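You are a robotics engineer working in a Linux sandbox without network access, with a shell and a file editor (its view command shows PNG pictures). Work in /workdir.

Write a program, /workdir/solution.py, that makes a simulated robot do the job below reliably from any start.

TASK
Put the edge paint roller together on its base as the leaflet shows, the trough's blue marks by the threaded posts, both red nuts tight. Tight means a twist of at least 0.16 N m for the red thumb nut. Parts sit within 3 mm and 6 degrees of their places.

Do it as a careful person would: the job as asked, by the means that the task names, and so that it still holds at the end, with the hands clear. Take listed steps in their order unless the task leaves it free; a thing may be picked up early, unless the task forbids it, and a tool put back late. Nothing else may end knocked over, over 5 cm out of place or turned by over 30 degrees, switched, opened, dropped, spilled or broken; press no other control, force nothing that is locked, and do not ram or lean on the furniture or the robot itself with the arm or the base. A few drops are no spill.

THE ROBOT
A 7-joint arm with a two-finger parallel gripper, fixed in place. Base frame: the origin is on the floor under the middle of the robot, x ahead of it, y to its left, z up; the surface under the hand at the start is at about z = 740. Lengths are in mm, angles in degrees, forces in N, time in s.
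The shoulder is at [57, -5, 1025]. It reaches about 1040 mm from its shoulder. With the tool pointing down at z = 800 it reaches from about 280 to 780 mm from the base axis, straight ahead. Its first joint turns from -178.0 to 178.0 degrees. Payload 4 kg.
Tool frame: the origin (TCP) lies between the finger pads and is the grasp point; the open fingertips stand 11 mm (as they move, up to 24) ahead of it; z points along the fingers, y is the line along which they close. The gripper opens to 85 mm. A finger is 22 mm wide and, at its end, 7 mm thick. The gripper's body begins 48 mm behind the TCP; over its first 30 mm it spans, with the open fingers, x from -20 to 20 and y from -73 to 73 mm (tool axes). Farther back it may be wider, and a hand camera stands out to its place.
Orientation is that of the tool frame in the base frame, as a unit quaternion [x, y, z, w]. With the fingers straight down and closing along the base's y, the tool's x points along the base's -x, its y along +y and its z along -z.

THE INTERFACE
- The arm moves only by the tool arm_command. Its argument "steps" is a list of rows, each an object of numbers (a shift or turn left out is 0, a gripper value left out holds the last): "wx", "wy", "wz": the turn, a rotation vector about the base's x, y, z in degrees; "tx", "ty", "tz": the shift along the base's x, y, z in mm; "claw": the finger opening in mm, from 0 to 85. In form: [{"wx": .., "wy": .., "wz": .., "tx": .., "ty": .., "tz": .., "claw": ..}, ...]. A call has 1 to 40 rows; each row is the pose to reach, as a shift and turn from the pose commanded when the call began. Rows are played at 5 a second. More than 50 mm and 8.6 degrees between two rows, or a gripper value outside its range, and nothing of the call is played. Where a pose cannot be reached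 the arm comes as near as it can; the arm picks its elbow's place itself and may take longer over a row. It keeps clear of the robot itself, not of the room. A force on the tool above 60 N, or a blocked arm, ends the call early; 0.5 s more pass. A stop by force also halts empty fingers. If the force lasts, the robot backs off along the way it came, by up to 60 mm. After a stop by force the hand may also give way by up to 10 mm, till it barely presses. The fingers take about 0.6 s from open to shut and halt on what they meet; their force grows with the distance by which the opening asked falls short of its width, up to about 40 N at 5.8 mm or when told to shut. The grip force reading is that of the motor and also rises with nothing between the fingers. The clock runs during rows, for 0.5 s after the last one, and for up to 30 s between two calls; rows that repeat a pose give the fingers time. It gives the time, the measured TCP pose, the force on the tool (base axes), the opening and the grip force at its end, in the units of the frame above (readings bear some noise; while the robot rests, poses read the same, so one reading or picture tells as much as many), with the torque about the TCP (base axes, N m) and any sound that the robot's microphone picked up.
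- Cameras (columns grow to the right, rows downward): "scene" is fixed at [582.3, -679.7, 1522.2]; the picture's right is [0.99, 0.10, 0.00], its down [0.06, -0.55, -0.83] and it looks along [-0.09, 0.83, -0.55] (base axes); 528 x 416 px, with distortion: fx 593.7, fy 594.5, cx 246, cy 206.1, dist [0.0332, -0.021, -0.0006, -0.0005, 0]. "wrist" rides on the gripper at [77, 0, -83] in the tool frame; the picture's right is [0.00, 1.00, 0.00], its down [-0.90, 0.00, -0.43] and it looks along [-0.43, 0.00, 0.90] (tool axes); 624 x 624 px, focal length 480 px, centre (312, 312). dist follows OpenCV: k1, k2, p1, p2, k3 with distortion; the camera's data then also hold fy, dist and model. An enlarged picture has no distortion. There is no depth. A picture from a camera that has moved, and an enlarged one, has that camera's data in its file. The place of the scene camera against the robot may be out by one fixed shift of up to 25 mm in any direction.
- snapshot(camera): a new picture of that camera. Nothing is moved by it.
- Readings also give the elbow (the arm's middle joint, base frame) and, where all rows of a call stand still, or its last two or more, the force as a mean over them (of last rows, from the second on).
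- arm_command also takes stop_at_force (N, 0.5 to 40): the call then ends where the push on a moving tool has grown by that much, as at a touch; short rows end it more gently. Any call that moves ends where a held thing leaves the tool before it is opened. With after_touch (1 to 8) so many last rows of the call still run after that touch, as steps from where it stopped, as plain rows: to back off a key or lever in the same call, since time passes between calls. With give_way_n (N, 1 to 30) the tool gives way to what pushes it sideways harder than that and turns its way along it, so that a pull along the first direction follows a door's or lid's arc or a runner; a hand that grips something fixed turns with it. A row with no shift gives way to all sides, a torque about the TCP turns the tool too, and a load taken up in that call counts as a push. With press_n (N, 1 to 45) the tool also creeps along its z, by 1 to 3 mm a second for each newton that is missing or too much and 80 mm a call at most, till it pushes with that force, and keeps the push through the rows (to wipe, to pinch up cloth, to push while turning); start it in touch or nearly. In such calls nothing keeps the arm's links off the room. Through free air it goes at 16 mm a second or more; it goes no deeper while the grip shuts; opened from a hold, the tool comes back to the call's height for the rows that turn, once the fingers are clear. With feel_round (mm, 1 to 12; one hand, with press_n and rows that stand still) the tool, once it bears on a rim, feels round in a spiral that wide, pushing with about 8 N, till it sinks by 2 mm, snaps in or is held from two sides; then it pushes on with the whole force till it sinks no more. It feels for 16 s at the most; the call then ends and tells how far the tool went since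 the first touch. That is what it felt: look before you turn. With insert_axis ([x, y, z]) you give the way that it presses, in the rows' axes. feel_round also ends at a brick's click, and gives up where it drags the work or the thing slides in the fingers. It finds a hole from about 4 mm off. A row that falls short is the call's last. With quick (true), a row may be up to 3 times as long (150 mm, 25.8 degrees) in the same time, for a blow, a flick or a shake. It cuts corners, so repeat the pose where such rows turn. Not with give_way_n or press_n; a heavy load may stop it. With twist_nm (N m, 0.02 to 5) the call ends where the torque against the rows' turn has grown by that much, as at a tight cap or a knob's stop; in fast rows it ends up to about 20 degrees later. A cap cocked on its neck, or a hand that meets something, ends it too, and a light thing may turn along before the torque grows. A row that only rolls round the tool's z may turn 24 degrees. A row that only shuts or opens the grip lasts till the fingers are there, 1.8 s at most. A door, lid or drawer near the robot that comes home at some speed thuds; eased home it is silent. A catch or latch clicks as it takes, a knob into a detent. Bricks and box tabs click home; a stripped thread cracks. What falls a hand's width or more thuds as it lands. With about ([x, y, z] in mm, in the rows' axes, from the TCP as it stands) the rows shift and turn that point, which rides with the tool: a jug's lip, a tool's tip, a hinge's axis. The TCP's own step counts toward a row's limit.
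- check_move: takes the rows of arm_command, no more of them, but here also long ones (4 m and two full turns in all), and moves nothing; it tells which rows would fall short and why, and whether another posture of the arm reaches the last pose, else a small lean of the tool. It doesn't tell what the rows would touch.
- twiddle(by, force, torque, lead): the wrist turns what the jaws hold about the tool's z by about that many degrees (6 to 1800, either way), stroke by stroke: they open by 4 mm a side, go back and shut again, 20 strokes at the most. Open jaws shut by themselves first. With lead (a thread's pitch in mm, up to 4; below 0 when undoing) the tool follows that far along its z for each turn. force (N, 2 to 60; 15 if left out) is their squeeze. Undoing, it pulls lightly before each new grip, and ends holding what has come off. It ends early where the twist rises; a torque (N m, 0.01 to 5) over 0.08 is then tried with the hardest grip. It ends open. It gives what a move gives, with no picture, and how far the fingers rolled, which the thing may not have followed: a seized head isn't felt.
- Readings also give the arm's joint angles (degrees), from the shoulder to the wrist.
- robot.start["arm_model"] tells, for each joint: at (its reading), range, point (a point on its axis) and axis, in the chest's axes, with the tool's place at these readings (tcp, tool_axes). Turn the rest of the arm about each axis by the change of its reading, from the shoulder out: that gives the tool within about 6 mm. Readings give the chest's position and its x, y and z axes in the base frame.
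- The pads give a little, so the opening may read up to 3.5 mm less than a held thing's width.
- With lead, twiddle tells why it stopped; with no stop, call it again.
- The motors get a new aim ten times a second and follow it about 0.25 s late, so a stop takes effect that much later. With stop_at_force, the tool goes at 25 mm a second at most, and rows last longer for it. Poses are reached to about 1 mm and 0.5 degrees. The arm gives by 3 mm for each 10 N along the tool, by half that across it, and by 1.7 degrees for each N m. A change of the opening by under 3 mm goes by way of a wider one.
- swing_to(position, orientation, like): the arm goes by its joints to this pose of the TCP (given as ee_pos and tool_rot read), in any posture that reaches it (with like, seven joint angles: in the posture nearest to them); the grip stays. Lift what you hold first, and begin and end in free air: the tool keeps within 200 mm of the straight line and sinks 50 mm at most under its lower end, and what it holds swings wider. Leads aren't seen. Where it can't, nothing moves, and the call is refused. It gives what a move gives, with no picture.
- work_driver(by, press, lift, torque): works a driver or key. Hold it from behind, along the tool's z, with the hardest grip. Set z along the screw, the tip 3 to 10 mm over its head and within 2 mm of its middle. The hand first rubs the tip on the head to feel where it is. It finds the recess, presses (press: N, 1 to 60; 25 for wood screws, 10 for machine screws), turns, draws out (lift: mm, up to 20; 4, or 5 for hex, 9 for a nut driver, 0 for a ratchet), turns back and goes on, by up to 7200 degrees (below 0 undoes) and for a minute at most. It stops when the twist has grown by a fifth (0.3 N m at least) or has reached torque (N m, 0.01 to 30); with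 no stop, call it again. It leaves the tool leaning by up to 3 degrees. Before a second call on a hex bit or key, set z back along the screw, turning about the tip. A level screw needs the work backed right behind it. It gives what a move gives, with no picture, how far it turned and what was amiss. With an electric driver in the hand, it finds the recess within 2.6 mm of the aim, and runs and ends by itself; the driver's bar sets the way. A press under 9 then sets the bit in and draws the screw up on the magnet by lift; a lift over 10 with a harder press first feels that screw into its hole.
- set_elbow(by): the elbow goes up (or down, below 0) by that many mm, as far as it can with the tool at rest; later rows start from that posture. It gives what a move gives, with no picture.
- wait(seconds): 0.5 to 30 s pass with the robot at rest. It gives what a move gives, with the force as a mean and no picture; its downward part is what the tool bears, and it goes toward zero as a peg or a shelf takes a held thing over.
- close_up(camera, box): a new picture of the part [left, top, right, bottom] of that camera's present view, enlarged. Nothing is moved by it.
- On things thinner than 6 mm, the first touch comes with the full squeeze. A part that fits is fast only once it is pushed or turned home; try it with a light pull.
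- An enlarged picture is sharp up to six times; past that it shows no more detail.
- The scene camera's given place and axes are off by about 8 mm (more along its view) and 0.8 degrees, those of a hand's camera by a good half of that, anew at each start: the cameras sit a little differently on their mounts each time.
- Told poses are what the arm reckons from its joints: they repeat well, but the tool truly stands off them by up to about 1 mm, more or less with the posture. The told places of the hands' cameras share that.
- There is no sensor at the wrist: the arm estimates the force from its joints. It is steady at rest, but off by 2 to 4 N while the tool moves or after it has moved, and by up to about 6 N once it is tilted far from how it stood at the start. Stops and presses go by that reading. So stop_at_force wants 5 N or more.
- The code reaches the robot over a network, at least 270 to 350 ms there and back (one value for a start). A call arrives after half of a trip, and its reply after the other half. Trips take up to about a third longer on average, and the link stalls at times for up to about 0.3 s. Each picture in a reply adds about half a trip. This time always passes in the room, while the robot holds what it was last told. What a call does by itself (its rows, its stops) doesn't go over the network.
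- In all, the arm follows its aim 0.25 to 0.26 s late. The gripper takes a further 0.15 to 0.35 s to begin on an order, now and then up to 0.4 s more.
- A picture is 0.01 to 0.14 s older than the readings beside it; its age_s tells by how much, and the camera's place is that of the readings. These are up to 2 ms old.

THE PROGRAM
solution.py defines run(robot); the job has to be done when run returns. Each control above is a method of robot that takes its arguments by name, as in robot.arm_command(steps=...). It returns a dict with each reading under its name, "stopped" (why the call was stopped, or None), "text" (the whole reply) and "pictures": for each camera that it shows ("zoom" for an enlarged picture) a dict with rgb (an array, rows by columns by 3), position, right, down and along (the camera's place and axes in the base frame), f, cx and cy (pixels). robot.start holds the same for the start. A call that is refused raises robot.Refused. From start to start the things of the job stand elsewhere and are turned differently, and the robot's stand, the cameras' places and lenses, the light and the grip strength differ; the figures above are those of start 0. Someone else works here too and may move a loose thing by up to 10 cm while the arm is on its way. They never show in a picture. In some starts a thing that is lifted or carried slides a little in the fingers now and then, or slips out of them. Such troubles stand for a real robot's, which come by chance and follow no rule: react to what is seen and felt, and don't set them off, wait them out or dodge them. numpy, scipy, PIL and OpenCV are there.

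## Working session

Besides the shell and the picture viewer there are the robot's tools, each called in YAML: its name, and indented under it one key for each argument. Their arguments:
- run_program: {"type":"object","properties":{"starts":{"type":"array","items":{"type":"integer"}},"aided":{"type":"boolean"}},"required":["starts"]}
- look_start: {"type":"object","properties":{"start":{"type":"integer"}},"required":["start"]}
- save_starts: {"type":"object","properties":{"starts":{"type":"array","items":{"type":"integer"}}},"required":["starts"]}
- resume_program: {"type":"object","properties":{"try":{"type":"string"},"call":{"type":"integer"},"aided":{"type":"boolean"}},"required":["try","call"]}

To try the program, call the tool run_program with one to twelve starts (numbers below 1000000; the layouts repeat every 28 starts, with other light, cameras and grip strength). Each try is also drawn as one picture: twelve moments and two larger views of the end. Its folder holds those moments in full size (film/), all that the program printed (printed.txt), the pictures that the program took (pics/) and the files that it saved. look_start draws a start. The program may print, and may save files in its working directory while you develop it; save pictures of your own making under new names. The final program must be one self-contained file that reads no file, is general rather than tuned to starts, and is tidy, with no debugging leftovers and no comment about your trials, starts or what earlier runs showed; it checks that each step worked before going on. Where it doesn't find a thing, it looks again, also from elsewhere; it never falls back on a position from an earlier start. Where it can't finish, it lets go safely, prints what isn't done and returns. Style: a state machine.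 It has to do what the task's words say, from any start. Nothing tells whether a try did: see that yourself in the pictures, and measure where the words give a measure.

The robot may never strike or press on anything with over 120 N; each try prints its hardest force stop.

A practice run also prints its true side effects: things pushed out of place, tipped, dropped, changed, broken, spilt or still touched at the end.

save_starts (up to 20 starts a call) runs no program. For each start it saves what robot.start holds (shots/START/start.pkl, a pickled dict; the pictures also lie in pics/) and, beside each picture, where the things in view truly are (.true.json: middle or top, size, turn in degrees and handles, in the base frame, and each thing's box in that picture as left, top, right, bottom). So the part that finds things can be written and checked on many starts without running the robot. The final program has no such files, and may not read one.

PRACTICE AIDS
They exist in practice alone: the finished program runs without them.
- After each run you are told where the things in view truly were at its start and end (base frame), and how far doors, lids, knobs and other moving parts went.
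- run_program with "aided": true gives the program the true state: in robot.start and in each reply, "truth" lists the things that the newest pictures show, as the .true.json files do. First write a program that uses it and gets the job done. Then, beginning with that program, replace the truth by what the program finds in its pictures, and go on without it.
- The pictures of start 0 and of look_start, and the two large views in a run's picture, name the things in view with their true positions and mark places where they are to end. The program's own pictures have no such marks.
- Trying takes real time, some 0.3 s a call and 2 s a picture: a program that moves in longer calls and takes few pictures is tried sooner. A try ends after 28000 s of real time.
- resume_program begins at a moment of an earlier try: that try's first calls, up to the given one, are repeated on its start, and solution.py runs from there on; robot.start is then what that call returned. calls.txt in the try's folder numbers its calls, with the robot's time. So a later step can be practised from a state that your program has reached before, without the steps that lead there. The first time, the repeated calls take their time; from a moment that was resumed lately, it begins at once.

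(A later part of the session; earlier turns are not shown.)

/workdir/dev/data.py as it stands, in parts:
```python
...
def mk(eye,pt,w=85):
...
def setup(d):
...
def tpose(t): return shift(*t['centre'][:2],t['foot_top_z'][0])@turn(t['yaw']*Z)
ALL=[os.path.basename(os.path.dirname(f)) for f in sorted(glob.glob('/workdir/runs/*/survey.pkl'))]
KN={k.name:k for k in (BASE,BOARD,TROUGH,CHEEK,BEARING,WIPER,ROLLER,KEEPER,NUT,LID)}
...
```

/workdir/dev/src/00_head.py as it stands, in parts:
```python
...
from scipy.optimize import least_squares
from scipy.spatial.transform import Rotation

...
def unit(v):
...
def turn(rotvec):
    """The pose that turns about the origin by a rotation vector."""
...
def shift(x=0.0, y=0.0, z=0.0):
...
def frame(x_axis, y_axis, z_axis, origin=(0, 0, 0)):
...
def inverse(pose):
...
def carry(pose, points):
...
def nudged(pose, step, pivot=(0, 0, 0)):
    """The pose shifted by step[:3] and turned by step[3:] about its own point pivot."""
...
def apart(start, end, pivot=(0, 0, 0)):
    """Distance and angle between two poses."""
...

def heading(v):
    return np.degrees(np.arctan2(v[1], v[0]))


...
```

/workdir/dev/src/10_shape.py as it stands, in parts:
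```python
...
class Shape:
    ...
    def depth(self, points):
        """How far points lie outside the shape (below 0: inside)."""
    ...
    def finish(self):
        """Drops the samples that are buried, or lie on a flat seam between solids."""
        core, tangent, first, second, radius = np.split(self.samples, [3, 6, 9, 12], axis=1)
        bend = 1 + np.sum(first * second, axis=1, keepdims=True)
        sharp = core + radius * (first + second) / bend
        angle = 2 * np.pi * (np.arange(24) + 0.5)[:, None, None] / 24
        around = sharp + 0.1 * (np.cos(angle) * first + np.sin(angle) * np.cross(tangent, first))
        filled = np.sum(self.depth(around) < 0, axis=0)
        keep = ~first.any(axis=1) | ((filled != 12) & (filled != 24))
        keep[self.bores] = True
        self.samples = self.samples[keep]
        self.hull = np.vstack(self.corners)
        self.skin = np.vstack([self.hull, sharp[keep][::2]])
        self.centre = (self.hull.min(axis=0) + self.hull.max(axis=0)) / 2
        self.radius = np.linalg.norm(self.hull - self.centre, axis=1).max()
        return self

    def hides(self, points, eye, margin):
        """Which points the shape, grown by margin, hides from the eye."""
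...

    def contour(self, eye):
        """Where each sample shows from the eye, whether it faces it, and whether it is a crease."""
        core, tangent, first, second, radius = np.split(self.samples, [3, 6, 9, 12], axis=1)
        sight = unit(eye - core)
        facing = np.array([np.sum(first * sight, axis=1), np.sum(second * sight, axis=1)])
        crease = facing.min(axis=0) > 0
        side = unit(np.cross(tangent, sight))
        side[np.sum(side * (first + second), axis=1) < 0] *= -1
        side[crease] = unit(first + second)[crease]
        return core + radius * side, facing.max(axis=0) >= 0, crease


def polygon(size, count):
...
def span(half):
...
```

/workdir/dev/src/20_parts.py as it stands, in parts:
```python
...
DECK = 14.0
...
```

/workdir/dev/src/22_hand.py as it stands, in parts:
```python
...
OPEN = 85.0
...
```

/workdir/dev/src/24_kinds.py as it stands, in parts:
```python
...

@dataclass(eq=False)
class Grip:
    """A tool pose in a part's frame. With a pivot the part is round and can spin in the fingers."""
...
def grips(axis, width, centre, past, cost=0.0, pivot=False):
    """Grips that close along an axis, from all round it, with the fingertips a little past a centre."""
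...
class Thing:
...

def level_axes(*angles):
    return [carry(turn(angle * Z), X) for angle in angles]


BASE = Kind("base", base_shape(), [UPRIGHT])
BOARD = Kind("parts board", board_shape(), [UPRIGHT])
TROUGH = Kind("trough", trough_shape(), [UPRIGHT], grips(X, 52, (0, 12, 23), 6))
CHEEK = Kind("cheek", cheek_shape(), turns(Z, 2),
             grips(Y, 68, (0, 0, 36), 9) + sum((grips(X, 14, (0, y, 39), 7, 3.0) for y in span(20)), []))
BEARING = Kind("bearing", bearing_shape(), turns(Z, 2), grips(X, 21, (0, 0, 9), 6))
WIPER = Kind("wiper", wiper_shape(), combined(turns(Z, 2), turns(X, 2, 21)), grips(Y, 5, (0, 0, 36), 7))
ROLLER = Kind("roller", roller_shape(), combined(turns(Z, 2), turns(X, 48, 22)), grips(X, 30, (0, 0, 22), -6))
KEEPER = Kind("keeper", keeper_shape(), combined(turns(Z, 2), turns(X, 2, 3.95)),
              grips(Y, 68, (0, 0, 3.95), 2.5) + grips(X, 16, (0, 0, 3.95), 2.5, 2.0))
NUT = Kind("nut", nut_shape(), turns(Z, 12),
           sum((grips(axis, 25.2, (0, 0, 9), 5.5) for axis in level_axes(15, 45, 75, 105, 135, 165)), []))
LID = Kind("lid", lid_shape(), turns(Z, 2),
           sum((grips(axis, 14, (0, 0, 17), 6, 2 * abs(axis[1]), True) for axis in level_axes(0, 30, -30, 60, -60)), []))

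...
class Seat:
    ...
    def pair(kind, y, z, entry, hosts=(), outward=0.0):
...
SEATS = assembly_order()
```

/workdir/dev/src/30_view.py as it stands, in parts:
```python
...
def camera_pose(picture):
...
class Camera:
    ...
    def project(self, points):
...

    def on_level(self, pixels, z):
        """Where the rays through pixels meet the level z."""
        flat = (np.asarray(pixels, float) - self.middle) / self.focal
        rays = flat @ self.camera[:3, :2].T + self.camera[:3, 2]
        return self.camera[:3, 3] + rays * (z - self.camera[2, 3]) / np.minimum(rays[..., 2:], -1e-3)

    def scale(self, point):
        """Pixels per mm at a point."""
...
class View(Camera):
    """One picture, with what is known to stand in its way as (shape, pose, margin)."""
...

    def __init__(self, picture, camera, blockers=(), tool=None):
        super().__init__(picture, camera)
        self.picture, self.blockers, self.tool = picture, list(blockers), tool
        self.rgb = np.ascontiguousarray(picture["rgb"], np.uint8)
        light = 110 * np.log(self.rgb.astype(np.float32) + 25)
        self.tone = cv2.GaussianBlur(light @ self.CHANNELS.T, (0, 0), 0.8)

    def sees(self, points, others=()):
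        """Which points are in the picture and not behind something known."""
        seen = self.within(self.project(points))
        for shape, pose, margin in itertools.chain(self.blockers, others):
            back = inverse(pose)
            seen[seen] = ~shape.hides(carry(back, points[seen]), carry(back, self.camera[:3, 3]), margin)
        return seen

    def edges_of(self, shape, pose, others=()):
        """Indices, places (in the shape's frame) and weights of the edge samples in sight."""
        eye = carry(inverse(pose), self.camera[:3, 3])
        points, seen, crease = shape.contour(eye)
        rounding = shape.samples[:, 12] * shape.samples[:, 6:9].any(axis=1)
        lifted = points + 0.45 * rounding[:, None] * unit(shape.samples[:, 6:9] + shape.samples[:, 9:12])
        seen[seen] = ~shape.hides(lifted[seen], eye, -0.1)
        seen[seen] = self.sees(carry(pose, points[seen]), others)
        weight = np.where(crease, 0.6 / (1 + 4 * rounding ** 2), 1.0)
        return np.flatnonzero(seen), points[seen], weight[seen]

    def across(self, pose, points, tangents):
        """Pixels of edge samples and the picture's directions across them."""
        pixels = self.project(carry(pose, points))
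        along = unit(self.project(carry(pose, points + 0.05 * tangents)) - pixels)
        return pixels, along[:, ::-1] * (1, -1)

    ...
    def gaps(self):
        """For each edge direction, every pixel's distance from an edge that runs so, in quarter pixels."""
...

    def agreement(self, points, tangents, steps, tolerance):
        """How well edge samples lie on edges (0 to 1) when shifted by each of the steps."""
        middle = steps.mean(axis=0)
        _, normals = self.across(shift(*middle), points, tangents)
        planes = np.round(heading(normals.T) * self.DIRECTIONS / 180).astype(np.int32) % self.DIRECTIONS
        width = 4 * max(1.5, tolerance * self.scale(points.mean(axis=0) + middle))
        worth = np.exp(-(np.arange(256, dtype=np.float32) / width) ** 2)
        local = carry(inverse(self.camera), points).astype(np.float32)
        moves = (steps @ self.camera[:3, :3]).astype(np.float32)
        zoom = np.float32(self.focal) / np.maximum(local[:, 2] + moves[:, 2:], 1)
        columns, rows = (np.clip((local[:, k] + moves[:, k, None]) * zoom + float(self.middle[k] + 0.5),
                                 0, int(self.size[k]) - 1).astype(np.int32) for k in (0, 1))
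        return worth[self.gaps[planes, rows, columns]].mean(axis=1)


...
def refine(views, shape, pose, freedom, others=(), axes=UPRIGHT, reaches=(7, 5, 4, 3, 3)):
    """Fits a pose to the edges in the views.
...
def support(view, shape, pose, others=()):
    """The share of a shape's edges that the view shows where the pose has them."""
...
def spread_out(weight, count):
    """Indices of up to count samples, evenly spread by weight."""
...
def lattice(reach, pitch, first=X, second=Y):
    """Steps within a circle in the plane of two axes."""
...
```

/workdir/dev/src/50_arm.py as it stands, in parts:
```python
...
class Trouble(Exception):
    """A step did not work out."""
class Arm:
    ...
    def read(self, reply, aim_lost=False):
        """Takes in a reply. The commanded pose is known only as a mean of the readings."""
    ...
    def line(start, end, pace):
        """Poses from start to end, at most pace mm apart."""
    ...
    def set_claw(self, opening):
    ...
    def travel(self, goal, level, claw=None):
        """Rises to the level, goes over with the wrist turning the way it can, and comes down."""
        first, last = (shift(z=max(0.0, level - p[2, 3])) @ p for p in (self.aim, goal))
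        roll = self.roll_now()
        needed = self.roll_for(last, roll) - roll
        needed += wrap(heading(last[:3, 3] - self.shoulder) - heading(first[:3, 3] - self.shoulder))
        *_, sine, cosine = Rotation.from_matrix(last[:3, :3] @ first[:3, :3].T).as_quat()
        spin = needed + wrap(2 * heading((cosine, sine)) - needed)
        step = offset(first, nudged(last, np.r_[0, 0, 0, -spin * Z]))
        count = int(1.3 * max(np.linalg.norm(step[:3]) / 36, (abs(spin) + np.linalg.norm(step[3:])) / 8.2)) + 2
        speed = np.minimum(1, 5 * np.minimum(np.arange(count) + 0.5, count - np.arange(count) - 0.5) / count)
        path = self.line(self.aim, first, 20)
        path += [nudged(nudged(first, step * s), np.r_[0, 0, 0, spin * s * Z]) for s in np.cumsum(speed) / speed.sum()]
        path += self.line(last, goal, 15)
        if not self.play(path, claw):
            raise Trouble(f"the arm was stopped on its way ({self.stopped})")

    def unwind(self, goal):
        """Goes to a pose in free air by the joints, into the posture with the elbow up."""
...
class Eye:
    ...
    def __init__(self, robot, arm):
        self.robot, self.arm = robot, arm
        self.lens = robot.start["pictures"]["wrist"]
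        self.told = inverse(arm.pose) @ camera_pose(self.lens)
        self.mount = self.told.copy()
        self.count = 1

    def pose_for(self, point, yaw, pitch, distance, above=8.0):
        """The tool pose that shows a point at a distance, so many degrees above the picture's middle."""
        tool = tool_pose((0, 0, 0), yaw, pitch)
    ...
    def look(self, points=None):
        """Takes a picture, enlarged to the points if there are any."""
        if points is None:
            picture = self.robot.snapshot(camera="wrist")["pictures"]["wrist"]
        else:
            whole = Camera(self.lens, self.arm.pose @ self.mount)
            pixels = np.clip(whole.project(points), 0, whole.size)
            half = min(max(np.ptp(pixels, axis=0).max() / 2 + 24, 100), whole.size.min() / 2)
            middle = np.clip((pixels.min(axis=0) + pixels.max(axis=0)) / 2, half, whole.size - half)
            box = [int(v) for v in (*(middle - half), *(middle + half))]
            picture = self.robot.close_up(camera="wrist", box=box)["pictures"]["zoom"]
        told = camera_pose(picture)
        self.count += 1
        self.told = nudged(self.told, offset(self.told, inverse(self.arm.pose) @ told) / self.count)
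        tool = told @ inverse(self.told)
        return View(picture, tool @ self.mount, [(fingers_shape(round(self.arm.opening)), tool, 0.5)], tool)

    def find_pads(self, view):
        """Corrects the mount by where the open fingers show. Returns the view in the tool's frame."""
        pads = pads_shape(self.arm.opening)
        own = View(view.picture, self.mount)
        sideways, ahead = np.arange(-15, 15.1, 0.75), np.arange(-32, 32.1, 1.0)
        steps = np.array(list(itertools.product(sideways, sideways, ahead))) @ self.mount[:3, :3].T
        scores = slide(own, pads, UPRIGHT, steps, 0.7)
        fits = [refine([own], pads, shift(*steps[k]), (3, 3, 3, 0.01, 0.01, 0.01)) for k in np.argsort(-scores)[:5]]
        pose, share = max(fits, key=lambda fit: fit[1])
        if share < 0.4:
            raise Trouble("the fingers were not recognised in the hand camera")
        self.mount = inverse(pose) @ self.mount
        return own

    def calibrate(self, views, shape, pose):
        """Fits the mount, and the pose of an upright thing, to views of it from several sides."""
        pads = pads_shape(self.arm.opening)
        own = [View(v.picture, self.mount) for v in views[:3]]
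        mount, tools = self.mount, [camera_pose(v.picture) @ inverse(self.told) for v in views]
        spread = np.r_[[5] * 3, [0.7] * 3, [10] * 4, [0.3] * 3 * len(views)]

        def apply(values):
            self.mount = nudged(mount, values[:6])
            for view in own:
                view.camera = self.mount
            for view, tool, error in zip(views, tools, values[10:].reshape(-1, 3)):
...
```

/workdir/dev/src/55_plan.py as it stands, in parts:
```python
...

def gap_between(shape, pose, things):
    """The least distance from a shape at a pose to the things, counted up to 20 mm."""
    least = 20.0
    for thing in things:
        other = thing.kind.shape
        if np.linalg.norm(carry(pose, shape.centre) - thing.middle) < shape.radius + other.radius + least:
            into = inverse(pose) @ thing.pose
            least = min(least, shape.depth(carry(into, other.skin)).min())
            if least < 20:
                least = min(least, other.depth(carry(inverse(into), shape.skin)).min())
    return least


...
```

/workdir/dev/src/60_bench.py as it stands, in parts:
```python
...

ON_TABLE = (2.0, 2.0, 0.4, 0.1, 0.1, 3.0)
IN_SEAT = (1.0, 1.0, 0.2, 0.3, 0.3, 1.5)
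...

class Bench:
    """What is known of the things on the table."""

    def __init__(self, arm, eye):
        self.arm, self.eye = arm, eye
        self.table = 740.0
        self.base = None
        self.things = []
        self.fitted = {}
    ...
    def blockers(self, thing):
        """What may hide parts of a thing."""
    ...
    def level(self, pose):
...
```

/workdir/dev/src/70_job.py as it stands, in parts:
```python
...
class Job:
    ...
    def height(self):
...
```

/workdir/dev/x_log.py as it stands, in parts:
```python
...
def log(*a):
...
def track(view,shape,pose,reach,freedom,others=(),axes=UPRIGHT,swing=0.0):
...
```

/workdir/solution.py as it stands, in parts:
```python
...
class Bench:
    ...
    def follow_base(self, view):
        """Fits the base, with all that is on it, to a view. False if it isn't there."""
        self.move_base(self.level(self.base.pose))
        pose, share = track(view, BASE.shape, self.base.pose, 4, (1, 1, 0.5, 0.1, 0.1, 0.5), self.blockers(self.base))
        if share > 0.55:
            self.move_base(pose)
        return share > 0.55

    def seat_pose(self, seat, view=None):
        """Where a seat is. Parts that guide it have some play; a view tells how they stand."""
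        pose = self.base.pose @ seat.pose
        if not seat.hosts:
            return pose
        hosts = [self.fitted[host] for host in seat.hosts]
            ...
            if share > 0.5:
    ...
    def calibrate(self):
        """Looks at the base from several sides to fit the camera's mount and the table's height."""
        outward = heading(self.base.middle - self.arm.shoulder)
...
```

```bash
cd /workdir && python3 - <<'E'
f='dev/src/00_head.py'; s=open(f).read()
s=s.replace("from scipy.spatial.transform","from scipy.spatial import ConvexHull\nfrom scipy.spatial.transform")
s=s.replace('''def heading(v):''','''def tilt(pose):
    """The angle between a pose's z axis and the vertical."""
    return np.degrees(np.arccos(np.clip(pose[2, 2], -1, 1)))


def heading(v):''')
open(f,'w').write(s)

f='dev/src/24_kinds.py'; s=open(f).read()
a=s.index("@dataclass(eq=False)\nclass Kind"); b=s.index("@dataclass(eq=False)\nclass Thing")
s=s[:a]+'''# Colours as ranges of log(red / green), log(blue / green) and log(green), each against the table's.
GREEN = ((-0.8, -0.11), (-0.2, 0.14), (-1.6, 0.3))
RED = ((0.42, 2.0), (-0.3, 0.2), (-2.5, 0.3))
BLUE = ((-0.9, 0.05), (0.16, 1.5), (-2.5, 0.3))
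BRASS = ((0.03, 0.6), (-2.0, -0.48), (-2.5, 0.7))
WOOD = ((0.13, 0.45), (-0.62, -0.18), (-1.2, 0.3))
BLACK = ((-0.15, 0.15), (-0.15, 0.2), (-3.5, -0.5))
PALE = ((-0.14, 0.17), (-0.2, 0.14), (-1.0, 1.5))


@dataclass(eq=False)
class Kind:
    """A sort of thing. It looks and fits the same after each of its symmetries."""
    name: str
    shape: Shape
    colour: tuple
    symmetries: list
    grips: list = field(default_factory=list)

    def resting(self, pose, level):
        """The pose, raised or lowered to stand on a level."""
        return shift(z=level - carry(pose, self.shape.hull)[:, 2].min()) @ pose

    @functools.cached_property
    def stances(self):
        """The ways it can lie on a table, upright first, each with the turn after which it looks the same."""
        points = self.shape.hull - self.shape.centre
        hull = ConvexHull(points)
        ups = [Z]
        for corners, plane in zip(hull.simplices, hull.equations):
            up = -plane[:3]
            stable = np.linalg.lstsq(points[corners].T, -up, rcond=None)[0].min() > -1e-9
            if stable and all(carry(s, up) @ old - s[:3, 3] @ old < 0.98 for old in ups for s in self.symmetries):
                ups.append(up)
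        found = []
        for up in ups:
            side = unit(np.cross(Y if abs(up[1]) < 0.9 else Z, up))
            repeats = sum(up @ s[:3, :3] @ up > 0.9999 for s in self.symmetries)
            found.append((inverse(frame(side, np.cross(up, side), up, self.shape.centre)), 360 / repeats))
        return found

    def nearest(self, pose, other):
        """Of the poses that look like pose, the one that is turned least against the other."""
        return max((pose @ s for s in self.symmetries), key=lambda same: np.sum(same[:3, :3] * other[:3, :3]))


'''+s[b:]
for k,c in (('base','GREEN'),('board','WOOD'),('trough','PALE'),('cheek','PALE'),('bearing','BRASS'),('wiper','BLUE'),('roller','PALE'),('keeper','BLACK'),('nut','RED'),('lid','PALE')):
    s=s.replace(f"{k}_shape(), ",f"{k}_shape(), {c}, ")
open(f,'w').write(s)

f='dev/src/30_view.py'; s=open(f).read()
s=s.replace('''    def __init__(self, picture, camera, blockers=(), tool=None):
        super().__init__(picture, camera)
        self.picture, self.blockers, self.tool = picture, list(blockers), tool
        self.rgb = np.ascontiguousarray(picture["rgb"], np.uint8)
''','''    def __init__(self, picture, camera, blockers=(), tool=None, white=None):
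        super().__init__(picture, camera)
        self.picture, self.blockers, self.tool = picture, list(blockers), tool
        self.rgb = np.ascontiguousarray(picture["rgb"], np.uint8)
        self.white = self.table_colour() if white is None else white
        self.masks = {}
''')
s=s.replace('''    def sees(self, points, others=()):''','''    def table_colour(self):
        """The colour of the picture's pale ground."""
        pixels = self.rgb[::4, ::4].reshape(-1, 3).astype(float)
        pale = (np.ptp(pixels, axis=1) < 0.3 * pixels[:, 1]) & (pixels[:, 1] >= 0.6 * np.percentile(pixels[:, 1], 90))
        return np.median(pixels[pale] if pale.any() else pixels, axis=0) + 1e-3

    def mask(self, colour):
        """Which pixels have a colour (1) and which do not (0)."""
        if colour not in self.masks:
            light = np.log(cv2.GaussianBlur(self.rgb, (0, 0), 0.8) / self.white + 0.05)
            tints = light @ np.array([[1, 0, 0], [-1, -1, 1], [0, 1, 0]])
            self.masks[colour] = cv2.inRange(tints, *zip(*colour)) // 255
        return self.masks[colour]

    def coloured(self, points, colour):
        """Which points show in a colour."""
        columns, rows = np.moveaxis(np.clip(np.round(self.project(points)), 0, self.size - 1).astype(int), -1, 0)
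        return self.mask(colour)[rows, columns] > 0

    def sees(self, points, others=()):''')
open(f,'w').write(s)
E
cat > dev/src/40_find.py <<'E'
# ------------------------------------------------------------ finding things

TILE = 60.0

# How far a pose may plausibly be off along and about three axes.
ON_TABLE = (2.0, 2.0, 0.4, 0.1, 0.1, 3.0)
IN_SEAT = (1.0, 1.0, 0.2, 0.3, 0.3, 1.5)
IN_HAND = (2.0, 2.0, 0.4, 0.7, 1.0, 4.0)
ANYHOW = (3.0, 3.0, 3.0, 6.0, 6.0, 6.0)


@functools.lru_cache(maxsize=None)
def template(shape, direction):
    """Places and tangents of some edge samples that show from a direction."""
    eye = shape.centre + 380 * unit(direction)
    index, points, weight = shape.visible(eye)
    some = spread_out(weight, 80)
    return points[some], shape.samples[index[some], 3:6]


@functools.lru_cache(maxsize=None)
def inner_points(shape):
    """Some points spread through a shape."""
    low, high = shape.hull.min(axis=0), shape.hull.max(axis=0)
    points = low + (high - low) * (np.arange(1500)[:, None] * (0.81917, 0.67104, 0.5497) % 1)
    return points[shape.depth(points) < -1][:40]


def sweep(view, kind, stance, period, centre):
    """The best rough pose of a thing that lies in a stance on the tile round a centre, with its score."""
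    shape = kind.shape
    pitch = max(1.5, shape.radius / 22)
    marks = np.linspace(-TILE / 2, TILE / 2, int(TILE / pitch) + 1)
    steps = np.array(list(itertools.product(marks, marks, [0.0])))
    stance = kind.resting(stance, 0)
    middle = centre + carry(stance, shape.centre)
    steps = steps[view.edge_distance(middle + steps) < 0.5 * shape.radius * view.scale(middle)]
    best = (0.0, None)
    if len(steps) == 0 or not view.coloured(middle + 1.4 * steps, kind.colour).any():
        return best
    for yaw in np.linspace(0, period, int(np.radians(period) * shape.radius / (1.5 * pitch)) + 1, endpoint=False):
        pose = shift(*centre) @ turn(yaw * Z) @ stance
        filled = view.coloured(steps[:, None] + carry(pose, inner_points(shape)[:10]), kind.colour).mean(axis=1)
        likely = filled >= 0.5
        if likely.any():
            direction = np.round(9 * unit(view.camera[:3, 3] - middle) @ pose[:3, :3])
            points, tangents = template(shape, tuple(direction))
            scores = view.agreement(carry(pose, points), tangents @ pose[:3, :3].T, steps[likely], pitch)
            scores *= np.minimum(1, filled[likely] + 0.3)
            if scores.max() > best[0]:
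                best = (float(scores.max()), shift(*steps[likely][scores.argmax()]) @ pose)
    return best


def best_views(views, points, count, least=0.7):
    """The views that show most of the points, the nearest first."""
    rated = [(view.sees(points).mean(), view) for view in views]
    rated = [(seen - np.linalg.norm(view.camera[:3, 3] - points.mean(axis=0)) / view.focal, view)
             for seen, view in rated if seen >= least]
    return [view for _, view in sorted(rated, key=lambda pair: -pair[0])[:count]]


def likeness(view, kind, pose, others=()):
    """How much a view looks like a thing at a pose, by edges and colour (0 to 1)."""
    points = carry(pose, inner_points(kind.shape))
    points = points[view.sees(points, others)]
    if len(points) < 4:
        return 0.0
    return support(view, kind.shape, pose, others) * min(1.0, view.coloured(points, kind.colour).mean() + 0.45)


def candidates(views, kind, tiles, stances, blockers):
    """Poses at which the views may show a thing, as (likeness, pose), the best first."""
    rough = []
    around = (TILE / 2 + 0.7 * kind.shape.radius) * np.column_stack([polygon(1, 12), np.zeros(12)])
    for centre in tiles:
        for view in best_views(views, centre + np.vstack([around, around / 2]), 1, 0.5):
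            rough += [sweep(view, kind, stance, period, centre) for stance, period in stances]
    found = []
    for score, pose in sorted(rough, key=lambda pair: -pair[0])[:10 + 4 * len(stances)]:
        if score > 0.2:
            some, others = best_views(views, carry(pose, kind.shape.hull), 3), blockers(Thing(kind, pose))
            pose, _ = refine(some, kind.shape, pose, ON_TABLE, others, reaches=(5, 4, 3, 3))
            found.append((np.mean([likeness(view, kind, pose, others) for view in some] or 0.0), pose, score, len(some)))
    return sorted(found, key=lambda pair: -pair[0])


E
python3 - <<'E'
f='/workdir/dev/src/30_view.py'; s=open(f).read()
a=s.index("        eye = carry(inverse(pose), self.camera[:3, 3])\n        points, seen"); b=s.index("    def across(")
s=s[:a]+'''        index, points, weight = shape.visible(carry(inverse(pose), self.camera[:3, 3]))
        seen = self.sees(carry(pose, points), others)
        return index[seen], points[seen], weight[seen]

'''+s[b:]
s=s.replace('''    def agreement(self''','''    def edge_distance(self, points):
        """How many pixels from the nearest edge the points show."""
        return self.gaps[(slice(None), *self.cells(points))].min(axis=0) / 4

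    def agreement(self''')
s=s.replace('''        columns, rows = np.moveaxis(np.clip(np.round(self.project(points)), 0, self.size - 1).astype(int), -1, 0)
        return self.mask(colour)[rows, columns] > 0
''','''        return self.mask(colour)[self.cells(points)] > 0
''')
s=s.replace('''    def on_level(self''','''    def cells(self, points):
        """Rows and columns of the pixels at which points show."""
        pixels = np.clip(self.project(points) + 0.5, 0, self.size - 1).astype(int)
        return pixels[..., 1], pixels[..., 0]

    def on_level(self''')
open(f,'w').write(s)
f='/workdir/dev/src/10_shape.py'; s=open(f).read()
s=s.replace('''    def contour(self, eye):
        """Where each sample shows from the eye, whether it faces it, and whether it is a crease."""''','''    def visible(self, eye):
        """Indices, places and weights of the edge samples that show from the eye."""''')
s=s.replace('''        return core + radius * side, facing.max(axis=0) >= 0, crease
''','''        points, rounding = core + radius * side, radius * first.any(axis=1, keepdims=True)
        seen = facing.max(axis=0) >= 0
        seen[seen] = ~self.hides((points + 0.45 * rounding * unit(first + second))[seen], eye, -0.1)
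        weight = np.where(crease, 0.6 / (1 + 4 * rounding[:, 0] ** 2), 1.0)
        return np.flatnonzero(seen), points[seen], weight[seen]
''')
open(f,'w').write(s)
f='/workdir/dev/src/60_bench.py'; s=open(f).read()
a=s.index("ON_TABLE ="); b=s.index("class Bench")
open(f,'w').write(s[:a]+s[b:])
E
cat > dev/t_find.py <<'E'
from data import *
K=[BASE,TROUGH,CHEEK,BEARING,KEEPER,CHEEK,BEARING,KEEPER,ROLLER,WIPER,LID,NUT,NUT]
for k in KN.values(): print(k.name,[(tuple(np.round(s[2,:3],1).tolist()),p) for s,p in k.stances]) if k.grips else 0
for d in ALL:
    rec,arm,eye,base=setup(d); z=base[2,3]; T=rec['truth']
    th=[Thing(k,shift(z=z-740)@tpose(t)) for k,t in zip(K,T)]; th.append(Thing(BOARD,shift(*T[9]['centre'][:2],z)@turn(T[8]['yaw']*Z)))
    vs=[mk(eye,q) for q in rec['sur']]; w=vs[4].white
    for v in vs: v.white=w
    print(d,w)
    for k,lv in ((BASE,0),(BOARD,0),(TROUGH,0),(CHEEK,0),(LID,0),(BEARING,0),(NUT,0),(KEEPER,14),(WIPER,6),(ROLLER,6)):
        t0=time.time(); tiles=base[:3,3]+lattice(420,TILE)+lv*Z
        c=candidates(vs,k,tiles,k.stances[:1],lambda t:[(BOARD.shape,th[-1].pose,-.3)] if k is WIPER else [])
        o=[];seen=[]
        for s,p,sc,n in c:
            e=min((apart(k.nearest(t.pose,p),p) for t in th if t.kind is k))
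            if any(np.linalg.norm(p[:3,3]-q)<10 for q in seen): continue
            seen.append(p[:3,3]); o.append('%.2f/%.2f/%d%s'%(s,sc,n,'*' if e[0]<2.5 and (e[1]<4 or k is NUT) else '(%d,%d)'%e))
        print('  ',k.name.ljust(12),'%.1fs'%(time.time()-t0),*o[:1+sum(t.kind is k for t in th)+1])
E
cd dev; python3 t_find.py
```

```text
trough [((0.0, 0.0, 1.0), np.float64(360.0)), ((1.0, -0.0, -0.0), np.float64(360.0)), ((-1.0, 0.0, 0.0), np.float64(360.0)), ((-0.0, 1.0, -0.0), np.float64(360.0)), ((0.0, 0.0, -1.0), np.float64(360.0)), ((-0.0, -1.0, -0.0), np.float64(360.0))]
cheek [((0.0, 0.0, 1.0), np.float64(180.0)), ((0.0, 1.0, -0.0), np.float64(360.0)), ((-1.0, -0.0, -0.0), np.float64(360.0)), ((0.0, 0.0, -1.0), np.float64(180.0))]
bearing [((0.0, 0.0, 1.0), np.float64(180.0)), ((1.0, -0.0, -0.0), np.float64(360.0)), ((-0.0, -1.0, -0.0), np.float64(360.0)), ((0.0, 0.0, -1.0), np.float64(180.0))]
wiper [((0.0, 0.0, 1.0), np.float64(180.0)), ((-0.0, 1.0, -0.0), np.float64(180.0)), ((-1.0, -0.0, -0.0), np.float64(180.0))]
roller [((0.0, 0.0, 1.0), np.float64(180.0)), ((1.0, 0.0, 0.0), np.float64(7.5))]
keeper [((0.0, 0.0, 1.0), np.float64(180.0)), ((-0.0, 1.0, -0.0), np.float64(180.0)), ((1.0, -0.0, -0.0), np.float64(180.0))]
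nut [((0.0, 0.0, 1.0), np.float64(30.0)), ((0.7, 0.7, -0.0), np.float64(360.0)), ((-0.0, 0.0, -1.0), np.float64(30.0))]
lid [((0.0, 0.0, 1.0), np.float64(180.0)), ((-0.0, 0.8, -0.7), np.float64(360.0)), ((-0.6, -0.0, -0.8), np.float64(360.0)), ((-0.4, -0.4, -0.9), np.float64(360.0)), ((-0.4, 0.4, -0.9), np.float64(360.0)), ((0.0, 0.8, 0.5), np.float64(360.0)), ((0.0, -0.0, -1.0), np.float64(180.0))]
010_start3 [156. 155. 149.]
   base         1.8s 0.91/0.94/2* 0.36/0.43/2(52,0) 0.34/0.37/2(46,0)
   parts board  1.5s 0.81/0.90/1* 0.47/0.54/1(22,179) 0.42/0.57/1(40,0)
   trough       8.9s 0.90/0.81/3* 0.43/0.56/2(357,156) 0.43/0.51/2(333,23)
   cheek        6.7s 0.90/0.73/2* 0.81/0.75/3* 0.56/0.54/1(250,16) 0.50/0.46/1(212,0)
   lid          8.4s 0.99/0.81/2* 0.62/0.48/1(389,12) 0.56/0.48/2(421,4)
   bearing      0.9s 0.88/0.60/3* 0.83/0.67/2* 0.47/0.35/2(202,20) 0.46/0.31/1(243,42)
   nut          0.3s 0.94/0.93/2* 0.89/0.93/3*
   keeper       4.8s 0.98/0.89/3* 0.97/0.71/2* 0.57/0.45/1(377,85) 0.49/0.48/1(430,10)
   wiper        0.8s 0.94/0.78/2*
   roller       4.8s 0.74/0.71/1* 0.40/0.52/2(393,4) 0.37/0.43/1(436,18)
010_start9 [119. 124. 119.]
   base         1.8s 0.92/0.98/2* 0.27/0.51/2(31,176) 0.26/0.39/2(44,85)
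   parts board  1.3s 0.88/0.92/1* 0.47/0.53/1(41,0) 0.37/0.56/2(48,0)
   trough       7.2s 0.96/0.81/1* 0.60/0.55/1(31,179) 0.47/0.51/1(458,174)
   cheek        5.4s 0.89/0.76/3* 0.85/0.70/3* 0.51/0.46/1(314,63) 0.46/0.49/2(398,89)
   lid          7.1s 0.99/0.78/3* 0.65/0.56/1(203,87) 0.60/0.50/1(141,87)
   bearing      0.7s 0.90/0.73/3* 0.82/0.66/2* 0.48/0.33/1(258,59) 0.39/0.26/1(186,59)
   nut          0.3s 1.00/0.96/2* 0.99/0.41/2*
   keeper       3.9s 0.95/0.84/3* 0.93/0.84/2* 0.62/0.51/3(11,0) 0.53/0.44/1(209,89)
   wiper        0.9s 0.99/0.83/2* 0.23/0.25/3(194,9) 0.23/0.25/2(299,52)
   roller       4.1s 0.70/0.75/2* 0.45/0.49/1(361,12) 0.41/0.48/2(315,12)
011_start12 [158. 159. 152.]
   base         2.0s 0.92/0.98/2* 0.26/0.50/3(49,1) 0.25/0.45/2(49,5)
   parts board  1.4s 0.61/0.87/3(3,0) 0.45/0.72/3(10,179) 0.31/0.38/1(570,5)
   trough       8.0s 0.97/0.81/1* 0.44/0.57/2(460,150) 0.43/0.56/2(377,28)
   cheek        6.2s 0.85/0.81/3* 0.81/0.87/3* 0.61/0.58/1(519,32) 0.51/0.50/3(290,3)
   lid          8.8s 0.97/0.85/3* 0.59/0.52/3(232,73) 0.58/0.49/1(145,30)
   bearing      0.7s 0.90/0.67/2* 0.83/0.64/2* 0.49/0.33/1(183,22) 0.43/0.27/1(101,3)
   nut          0.4s 0.96/0.91/1* 0.96/0.87/1* 0.32/0.26/2(348,9) 0.18/0.23/2(428,5)
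   keeper       4.1s 0.98/0.93/2* 0.92/0.91/3* 0.50/0.41/1(372,84) 0.49/0.40/3(15,0)
   wiper        1.1s 0.97/0.70/3* 0.54/0.47/3(10,0) 0.22/0.21/2(190,0)
   roller       4.7s 0.79/0.76/3* 0.44/0.49/1(383,11) 0.41/0.53/2(131,32)
011_start14 [135. 137. 131.]
   base         1.7s 0.92/0.97/2* 0.33/0.41/3(42,0) 0.28/0.43/3(46,1)
   parts board  1.2s 0.85/0.93/2* 0.44/0.54/2(40,0) 0.31/0.42/2(82,0)
   trough       7.3s 0.74/0.80/2* 0.45/0.57/3(34,179) 0.43/0.52/2(251,165)
   cheek        5.4s 0.88/0.76/3* 0.83/0.75/3* 0.70/0.60/1(229,53) 0.60/0.67/1(188,54)
   lid          7.0s 1.00/0.81/2* 0.73/0.53/1(437,29) 0.60/0.52/2(345,43)
   bearing      0.6s 0.87/0.61/2* 0.86/0.71/2* 0.42/0.33/1(153,19) 0.39/0.28/1(63,37)
   nut          0.4s 0.99/0.93/3* 0.99/0.89/2*
   keeper       4.1s 0.94/0.84/3* 0.91/0.81/2* 0.50/0.42/3(21,0) 0.45/0.42/1(272,1)
   wiper        0.7s 0.95/0.78/3* 0.39/0.21/1(453,58)
   roller       4.1s 0.76/0.69/2* 0.45/0.52/1(368,14) 0.45/0.48/1(405,15)
011_start21 [152. 148. 128.]
   base         1.6s 0.90/0.98/2* 0.35/0.42/3(48,0) 0.32/0.51/3(46,2)
   parts board  1.2s 0.80/0.89/1* 0.44/0.63/2(22,179) 0.37/0.54/2(47,0)
   trough       7.3s 0.91/0.80/2* 0.45/0.53/1(378,160) 0.45/0.55/1(371,17)
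   cheek        5.4s 0.89/0.80/2* 0.86/0.83/3* 0.57/0.53/1(175,30) 0.52/0.55/2(292,59)
   lid          6.8s 1.00/0.77/3* 0.62/0.50/1(464,80) 0.61/0.51/2(259,81)
   bearing      0.7s 0.87/0.65/2* 0.84/0.58/2* 0.46/0.29/1(166,28) 0.33/0.23/1(114,5)
   nut          0.3s 0.99/0.95/2* 0.92/0.83/3*
   keeper       3.6s 0.91/0.82/2* 0.90/0.79/3* 0.48/0.40/1(266,1) 0.45/0.36/2(23,0)
   wiper        0.9s 0.89/0.73/3* 0.27/0.23/2(16,0) 0.25/0.29/2(327,69)
   roller       4.1s 0.67/0.76/2* 0.44/0.45/1(372,20) 0.43/0.43/1(405,0)
011_start7 [143. 141. 130.]
   base         1.9s 0.94/0.97/2* 0.30/0.54/2(30,79) 0.30/0.52/3(54,175)
   parts board  1.2s 0.87/0.91/3* 0.54/0.70/3(13,0) 0.50/0.54/2(49,0)
   trough       8.3s 0.96/0.87/1* 0.64/0.56/1(13,0) 0.56/0.64/2(391,158)
   cheek        6.2s 0.93/0.79/2* 0.80/0.82/1* 0.75/0.61/1(155,27) 0.64/0.55/1(168,25)
   lid          7.4s 0.99/0.69/1* 0.76/0.58/1(514,57) 0.66/0.57/1(336,12)
   bearing      0.6s 0.94/0.72/3* 0.90/0.64/3* 0.51/0.34/1(218,29) 0.46/0.41/1(271,39)
   nut          0.4s 0.97/0.88/1* 0.93/0.93/2* 0.34/0.23/2(422,9) 0.26/0.31/3(403,1)
   keeper       3.7s 0.97/0.77/3* 0.96/0.87/2* 0.69/0.46/3(13,0) 0.67/0.61/1(291,87)
   wiper        0.9s 0.92/0.87/2* 0.56/0.29/2(14,0) 0.36/0.25/1(198,41)
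   roller       4.2s 0.69/0.73/2* 0.52/0.47/1(480,3) 0.50/0.56/1(429,23)
```

```bash
cd /workdir && grep -h "twiddle" runs/017*/log.txt | cut -c1-250 | tail -1; python3 - <<'E'
f='/workdir/dev/src/40_find.py'; s=open(f).read()
a=s.index("def likeness(")
s=s[:a]+'''def likeness(view, kind, pose, others=()):
    """How much a view looks like a thing at a pose, by edges and colours (0 to 1)."""
    points = carry(pose, inner_points(kind.shape))
    points = points[view.sees(points, others)]
    if len(points) < 3:
        return 0.0
    score = support(view, kind.shape, pose, others) * min(1.0, view.coloured(points, kind.colour).mean() + 0.5)
    if kind.blue_marks:
        marks = carry(pose, kind.blue_marks)
        marks = marks[view.sees(marks, [*others, (kind.shape, pose, -0.1)])]
        score *= min(1.0, 0.6 + 2 * view.coloured(marks, BLUE).mean()) if len(marks) else 1.0
    return score


def settle(views, kind, pose, freedom, others):
    """Fits a rough pose to the views that show it best. Gives its likeness, the pose and the number of views."""
    some = best_views(views, carry(pose, kind.shape.hull), 3)
    pose, _ = refine(some, kind.shape, pose, freedom, others, reaches=(4 + int(kind.shape.radius / 25), 5, 4, 3, 3))
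    return float(np.mean([likeness(view, kind, pose, others) for view in some] or 0.0)), pose, len(some)


def candidates(views, kind, tiles, stances, known):
    """Places clear of the known things where the views may show a thing, as settle gives them, the best first."""
    rough = []
    around = (TILE / 2 + 0.7 * kind.shape.radius) * np.column_stack([polygon(1, 12), np.zeros(12)])
    for centre in tiles:
        for view in best_views(views, centre + np.vstack([around, around / 2]), 1, 0.5):
            rough += [(*sweep(view, kind, stance, period, centre), period) for stance, period in stances]
    found = []
    for score, pose, period in sorted(rough, key=lambda guess: -guess[0]):
        if score < 0.2 or len(found) >= 12 + 6 * len(stances):
            break
        if gap_between(kind.shape, pose, known) > -3.5:
            others = blockers(Thing(kind, pose), known)
            for angle in (0, 180) if period > 180 else (0,):
                turned = nudged(pose, np.r_[0, 0, 0, angle * Z], kind.shape.centre)
                found.append(settle(views, kind, turned, ON_TABLE, others))
    return sorted(found, key=lambda fit: -fit[0])


'''
open(f,'w').write(s)

f='/workdir/dev/src/55_plan.py'; s=open(f).read()
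a=s.index("def gap_between"); b=s.index("@dataclass\nclass Plan")
gap=s[a:b]; s=s[:a]+s[b:]
open(f,'w').write(s)

f='/workdir/dev/src/24_kinds.py'; s=open(f).read()
s=s.replace("def level_axes(",'''def blockers(thing, things):
    """What may hide parts of a thing, as (shape, pose, margin)."""
    return [(t.kind.shape, t.pose, -0.3) for t in things
            if t is not thing and np.linalg.norm(t.middle - thing.middle) < 170]


'''+gap+"def level_axes(")
s=s.replace('''    grips: list = field(default_factory=list)
''','''    grips: list = field(default_factory=list)
    blue_marks: list = field(default_factory=list)
''')
s=s.replace("grips(X, 52, (0, 12, 23), 6))","grips(X, 52, (0, 12, 23), 6),\n              [(x, y, 30) for x in span(21) for y in (36, 45)] + [(x, 40.5, 18) for x in span(26)])")
s=s.replace("level_axes(0, 30, -30, 60, -60)), []))","level_axes(0, 30, -30, 60, -60)), []),\n           [(x, y, 24) for x, y in polygon(3, 4)])")
open(f,'w').write(s)

f='/workdir/dev/src/10_shape.py'; s=open(f).read()
s=s.replace("self.skin = np.vstack([self.hull, sharp[keep][::2]])","self.probes = np.vstack([self.hull, sharp[keep][::2], [c.mean(axis=0) for c in self.corners]])")
open(f,'w').write(s)
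f='/workdir/dev/src/24_kinds.py'; s=open(f).read(); open(f,'w').write(s.replace('.skin','.probes'))

f='/workdir/dev/src/50_arm.py'; s=open(f).read()
s=s.replace('''        self.count = 1

''','''        self.count = 1
        self.white = None

''')
s=s.replace("0.5)], tool)\n","0.5)], tool, self.white)\n")
s=s.replace('''        path += self.line(last, goal, 15)
''','''        path += self.line(last, goal, 15) + [goal]
''')
open(f,'w').write(s)
E
cat > dev/src/60_bench.py <<'E'
# ---------------------------------------------------------------- the bench

class Bench:
    """What is known of the things on the table, and how to look for them."""

    ROUGH_TABLE = 740.0
    LOOKOUT = 410.0
    NEARBY = ((-10, -60), (-70, 60))
    ALL_ROUND = ((40, -200), (40, 0), (40, 200), (-120, 200), (-120, 0), (-120, -200))
    FAR_ROUND = ((-40, -340), (130, -300), (130, -100), (130, 100), (130, 300), (-40, 360),
                 (-200, 300), (-40, 110), (-200, 100), (-200, -100), (-40, -110), (-200, -300))

    def __init__(self, robot, arm, eye):
        self.robot, self.arm, self.eye = robot, arm, eye
        self.table = self.ROUGH_TABLE
        self.base = None
        self.things = []
        self.fitted = {}

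    def loose(self, kind):
        return [t for t in self.things if t.kind is kind and t not in self.fitted.values()]

    def missing(self, kind):
        return max(1, sum(seat.kind is kind for seat in SEATS)) - sum(t.kind is kind for t in self.things)

    def lookout_pose(self, point):
        """The tool pose that looks straight down on a point from above all that stands on the table."""
        away = (point - self.arm.shoulder) * (1, 1, 0)
        point = self.arm.shoulder * (1, 1, 0) + unit(away) * np.clip(np.linalg.norm(away), 330, 780) + self.table * Z
        return self.eye.pose_for(point, heading(away) + 180, 25, self.LOOKOUT, 0)

    def go_over(self, point):
        pose = self.lookout_pose(point)
        self.arm.travel(pose, pose[2, 3])

    def overlook(self, centre, pattern):
        """Wide views from places round a centre, given as steps outward and to the left."""
        outward = turn(heading(centre - self.arm.shoulder) * Z)
        views = []
        for step in pattern:
            self.go_over(centre + carry(outward, (*step, 0)))
            views.append(self.eye.look())
        return views

    def tiles(self, centre, radius, kind):
        """Middles of the tiles to search, on the table and on what a part can lie on."""
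        flat = np.r_[centre[:2], self.table] + lattice(radius, TILE)
        tiles = [flat]
        for thing in self.things if kind.grips else ():
            local, shape = carry(inverse(thing.pose), flat), thing.kind.shape
            over = np.all(np.abs(local[:, :2]) < shape.hull.max(axis=0)[:2] + TILE / 2, axis=1)
            tiles += [flat[over] + (thing.pose[2, 3] + z - self.table) * Z for z in SHELVES.get(thing.kind, ())]
        return np.vstack(tiles)

    def confirm(self, kind, pose, views, known):
        """Takes an enlarged look at a doubtful find from a new place. Gives its pose, or None."""
        thing = Thing(kind, pose)
        others = blockers(thing, known)
        places = [thing.middle + np.r_[step, 0] for step in polygon(60, 6)]
        self.go_over(max(places, key=lambda p: min(np.linalg.norm((v.camera[:3, 3] - p)[:2]) for v in views)))
        view = self.eye.look(thing.hull)
        pose, _ = track(view, kind.shape, pose, 5, ON_TABLE, others, swing=4)
        fits = [settle([view] + views, kind, pose, freedom, others) for freedom in (ON_TABLE, ANYHOW)]
        score, pose, _ = fits[fits[1][0] > fits[0][0] + 0.12]
        return pose if score > 0.6 and likeness(view, kind, pose, others) > 0.55 else None

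    def find(self, kind, views, tiles, stances, known):
        """Yields the things of a kind that the views show, other than the known ones."""
        known, tried = list(known), []
        for score, pose, count in candidates(views, kind, tiles, stances, known):
            if score < 0.5 or len(tried) >= 4:
                return
            if gap_between(kind.shape, pose, known) < -2 or any(max(apart(kind.nearest(p, pose), pose)) < 5 for p in tried):
                continue
            if score < 0.78 or count < 2:
                tried.append(pose)
                pose = self.confirm(kind, pose, views, known)
            if pose is not None:
                known.append(Thing(kind, pose))
                yield known[-1]

    def green_patches(self):
        """Where the first pictures show something like the base, the likeliest first."""
        patches = []
        for picture in self.robot.start["pictures"].values():
            view = View(picture, camera_pose(picture))
            green = cv2.morphologyEx(view.mask(GREEN), cv2.MORPH_OPEN, np.ones((3, 3), np.uint8))
            for outline in cv2.findContours(green, cv2.RETR_EXTERNAL, cv2.CHAIN_APPROX_NONE)[0]:
                points = view.on_level(outline[:, 0], self.table + DECK)
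                area, middle = cv2.contourArea(points[:, :2].astype(np.float32)), points.mean(axis=0)
                if area > 3000 and 250 < np.linalg.norm((middle - self.arm.shoulder)[:2]) < 780:
                    patches.append((abs(np.log(area / 21000)), middle))
        return [middle for _, middle in sorted(patches, key=lambda patch: patch[0])[:4]]

    def find_base(self):
        start = self.arm.pose[:3, 3]
        places = self.green_patches() + [carry(turn(angle * Z), unit(start * (1, 1, 0)) * 600) for angle in (0, 25, -25, 50)]
        self.arm.unwind(self.lookout_pose(places[0]))
        self.arm.set_claw(OPEN)
        self.eye.find_pads(self.eye.look())
        for place, lift in itertools.product(places, (0, 25, -25)):
            views = self.overlook(place, self.NEARBY)
            tiles = self.tiles(place, 220, BASE) + lift * Z
            self.base = next(self.find(BASE, views, tiles, BASE.stances[:1], []), None)
            if self.base:
                self.things = [self.base]
                ring = carry(self.base.pose, np.column_stack([polygon(115, 200), np.zeros(200)]))
                self.eye.white = np.median(np.vstack([v.rgb[v.cells(ring[v.sees(ring)])] for v in views]), axis=0)
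                return
        raise Trouble("the base was not found")

    def calibrate(self):
        """Looks at the base from several sides to fit the camera's mount and the table's height."""
        outward = heading(self.base.middle - self.arm.shoulder)
        wide, close = [self.eye.look()], []
        for yaw, pitch, distance in ((-150, 25, 300), (-100, 10, 250), (-40, -10, 270), (-260, 10, 250), (-320, -10, 270)):
            self.arm.travel(self.eye.pose_for(self.base.middle, outward + yaw, pitch, distance), self.table + 150)
            close.append(self.eye.look(self.base.hull))
        wide.append(self.eye.look())
        self.base.pose = self.eye.calibrate(wide, close, BASE.shape, self.base.pose)
        self.table = self.base.pose[2, 3]

    def review(self, centre, pattern, carried=None):
        """Looks round a centre, forgets what is no longer there, and looks for what is missing."""
        views = self.overlook(centre, pattern)
        radius = np.linalg.norm(pattern, axis=1).max() + (60 if pattern is self.NEARBY else 220)
        for thing in [t for t in self.things if t is not carried and t not in self.fitted.values()]:
            score, pose, count = settle(views, thing.kind, thing.pose, ON_TABLE, blockers(thing, self.things))
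            if thing is self.base:
                if count and score < 0.6:
                    tiles = self.tiles(thing.middle, 150, BASE)
                    self.move_base(next(self.find(BASE, views, tiles, BASE.stances[:1], []), thing).pose)
            elif count and score < 0.55:
                self.things.remove(thing)
            elif count > 1:
                thing.pose = pose
        for toppled in (False, True):
            for kind in (BOARD, TROUGH, LID, NUT, BEARING, WIPER, KEEPER, ROLLER, CHEEK):
                if self.missing(kind) and (kind.grips or not toppled):
                    stances = kind.stances[1:] if toppled else kind.stances[:1]
                    known = [self.base] if kind is BOARD else self.things
                    finds = self.find(kind, views, self.tiles(centre, radius + 90 * (kind is BOARD), kind), stances, known)
                    self.things += itertools.islice(finds, self.missing(kind))

    def free_spots(self, radius, carried):
        """Places near the base where the table is bare, the handiest first."""
        views = self.overlook(self.base.middle, ((-90, -150), (-90, 0), (-90, 150)))
        disc = lattice(radius, 5)

        def bare(spot):
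            near = [t for t in self.things if t is not carried]
            return (all(t.kind.shape.depth(carry(inverse(t.pose), spot + 5 * Z)) > radius for t in near) and any(
                np.mean((view.edge_distance(spot + disc) > 2.5) & view.coloured(spot + disc, BARE)) > 0.96
                for view in best_views(views, spot + disc, 2, 0.99)))

        def bother(spot):
            return abs(np.linalg.norm((spot - self.arm.shoulder)[:2]) - 500) + 0.3 * np.linalg.norm(spot - self.base.middle)

        return filter(bare, sorted(self.base.pose[:3, 3] + lattice(380, 15), key=bother))

    def move_base(self, pose):
        change = pose @ inverse(self.base.pose)
        self.base.pose = pose
        for thing in self.fitted.values():
            thing.pose = change @ thing.pose

    def follow_base(self, view):
        """Fits the base, with all that is on it, to a view."""
        self.move_base(shift(*self.base.pose[:2, 3], self.table) @ turn(heading(self.base.pose[:3, 0]) * Z))
        pose, share = track(view, BASE.shape, self.base.pose, 4, STEADY, blockers(self.base, self.things))
        if share < 0.55:
            raise Trouble("the base is not where it was")
        self.move_base(pose)

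    def seat_pose(self, seat, view=None):
        """Where a seat is. Parts that guide it have some play; a view tells how they stand."""
        pose = self.base.pose @ seat.pose
        if not seat.hosts:
            return pose
        hosts = [self.fitted[host] for host in seat.hosts]
        for host in hosts if view else ():
            found, share = track(view, host.kind.shape, host.pose, 2, IN_SEAT, blockers(host, self.things))
            if share > 0.5:
                host.pose = found
        planned = np.vstack([carry(self.base.pose @ host.pose, host.kind.shape.hull) for host in seat.hosts])
        actual = np.vstack([carry(thing.kind.nearest(thing.pose, pose), thing.kind.shape.hull) for thing in hosts])
        before, after = (points[:, 0] + 1j * points[:, 1] for points in (planned, actual))
        spin = np.angle(np.vdot(before - before.mean(), after - after.mean()), deg=True)
        return shift(*actual.mean(axis=0)[:2]) @ turn(spin * Z) @ shift(*-planned.mean(axis=0)[:2]) @ pose

    def misfit(self, seat, thing):
        """How far a thing is from a seat: distance, and angle without any spin of a round part."""
        wanted = self.base.pose @ seat.pose
        distance, angle = apart(wanted, thing.kind.nearest(thing.pose, wanted), thing.kind.shape.centre)
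        if thing.kind in SPIN_AXES:
            axis = SPIN_AXES[thing.kind]
            angle = np.degrees(np.arccos(min(1.0, abs((wanted[:3, :3] @ axis) @ (thing.pose[:3, :3] @ axis)))))
        return distance, angle


E
python3 - <<'E'
f='/workdir/dev/src/24_kinds.py'; s=open(f).read()
s=s.replace('''

@dataclass(eq=False)
class Seat:''','''
SHELVES = {BASE: (DECK,), BOARD: (6, 14), TROUGH: (3,)}
SPIN_AXES = {ROLLER: X, NUT: Z}


@dataclass(eq=False)
class Seat:''')
s=s.replace("(-1.0, 1.5))\n","(-1.0, 1.5))\nBARE = ((-0.07, 0.07), (-0.08, 0.08), (-0.4, 0.25))\n")
open(f,'w').write(s)
f='/workdir/dev/src/40_find.py'; s=open(f).read()
s=s.replace("IN_SEAT =","STEADY = (1.0, 1.0, 0.4, 0.1, 0.1, 0.5)\nIN_SEAT =")
open(f,'w').write(s)
f='/workdir/dev/src/50_arm.py'; s=open(f).read()
s=s.replace('''    def calibrate(self, views, shape, pose):
        """Fits the mount, and the pose of an upright thing, to views of it from several sides."""''','''    def calibrate(self, wide, views, shape, pose):
        """Fits the mount, and the pose of an upright thing, to wide views of the fingers and views of the thing."""''')
s=s.replace("for v in views[:3]]","for v in wide]")
s=s.replace(" show. Returns the view in the tool's frame."," show.").replace("        return own\n","")
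open(f,'w').write(s)
E
```

```text
     #148 twiddle {'by': 1800, 'lead': 1, 'torque': 0.25, 'force': 15} stop: the twist at the wrist rose to the torque asked for z 836.0 F [-0.5, -0.5, -0.9] w 37.2 0.1 {'fingers rolled': 515.0, 'strokes': 6}
```

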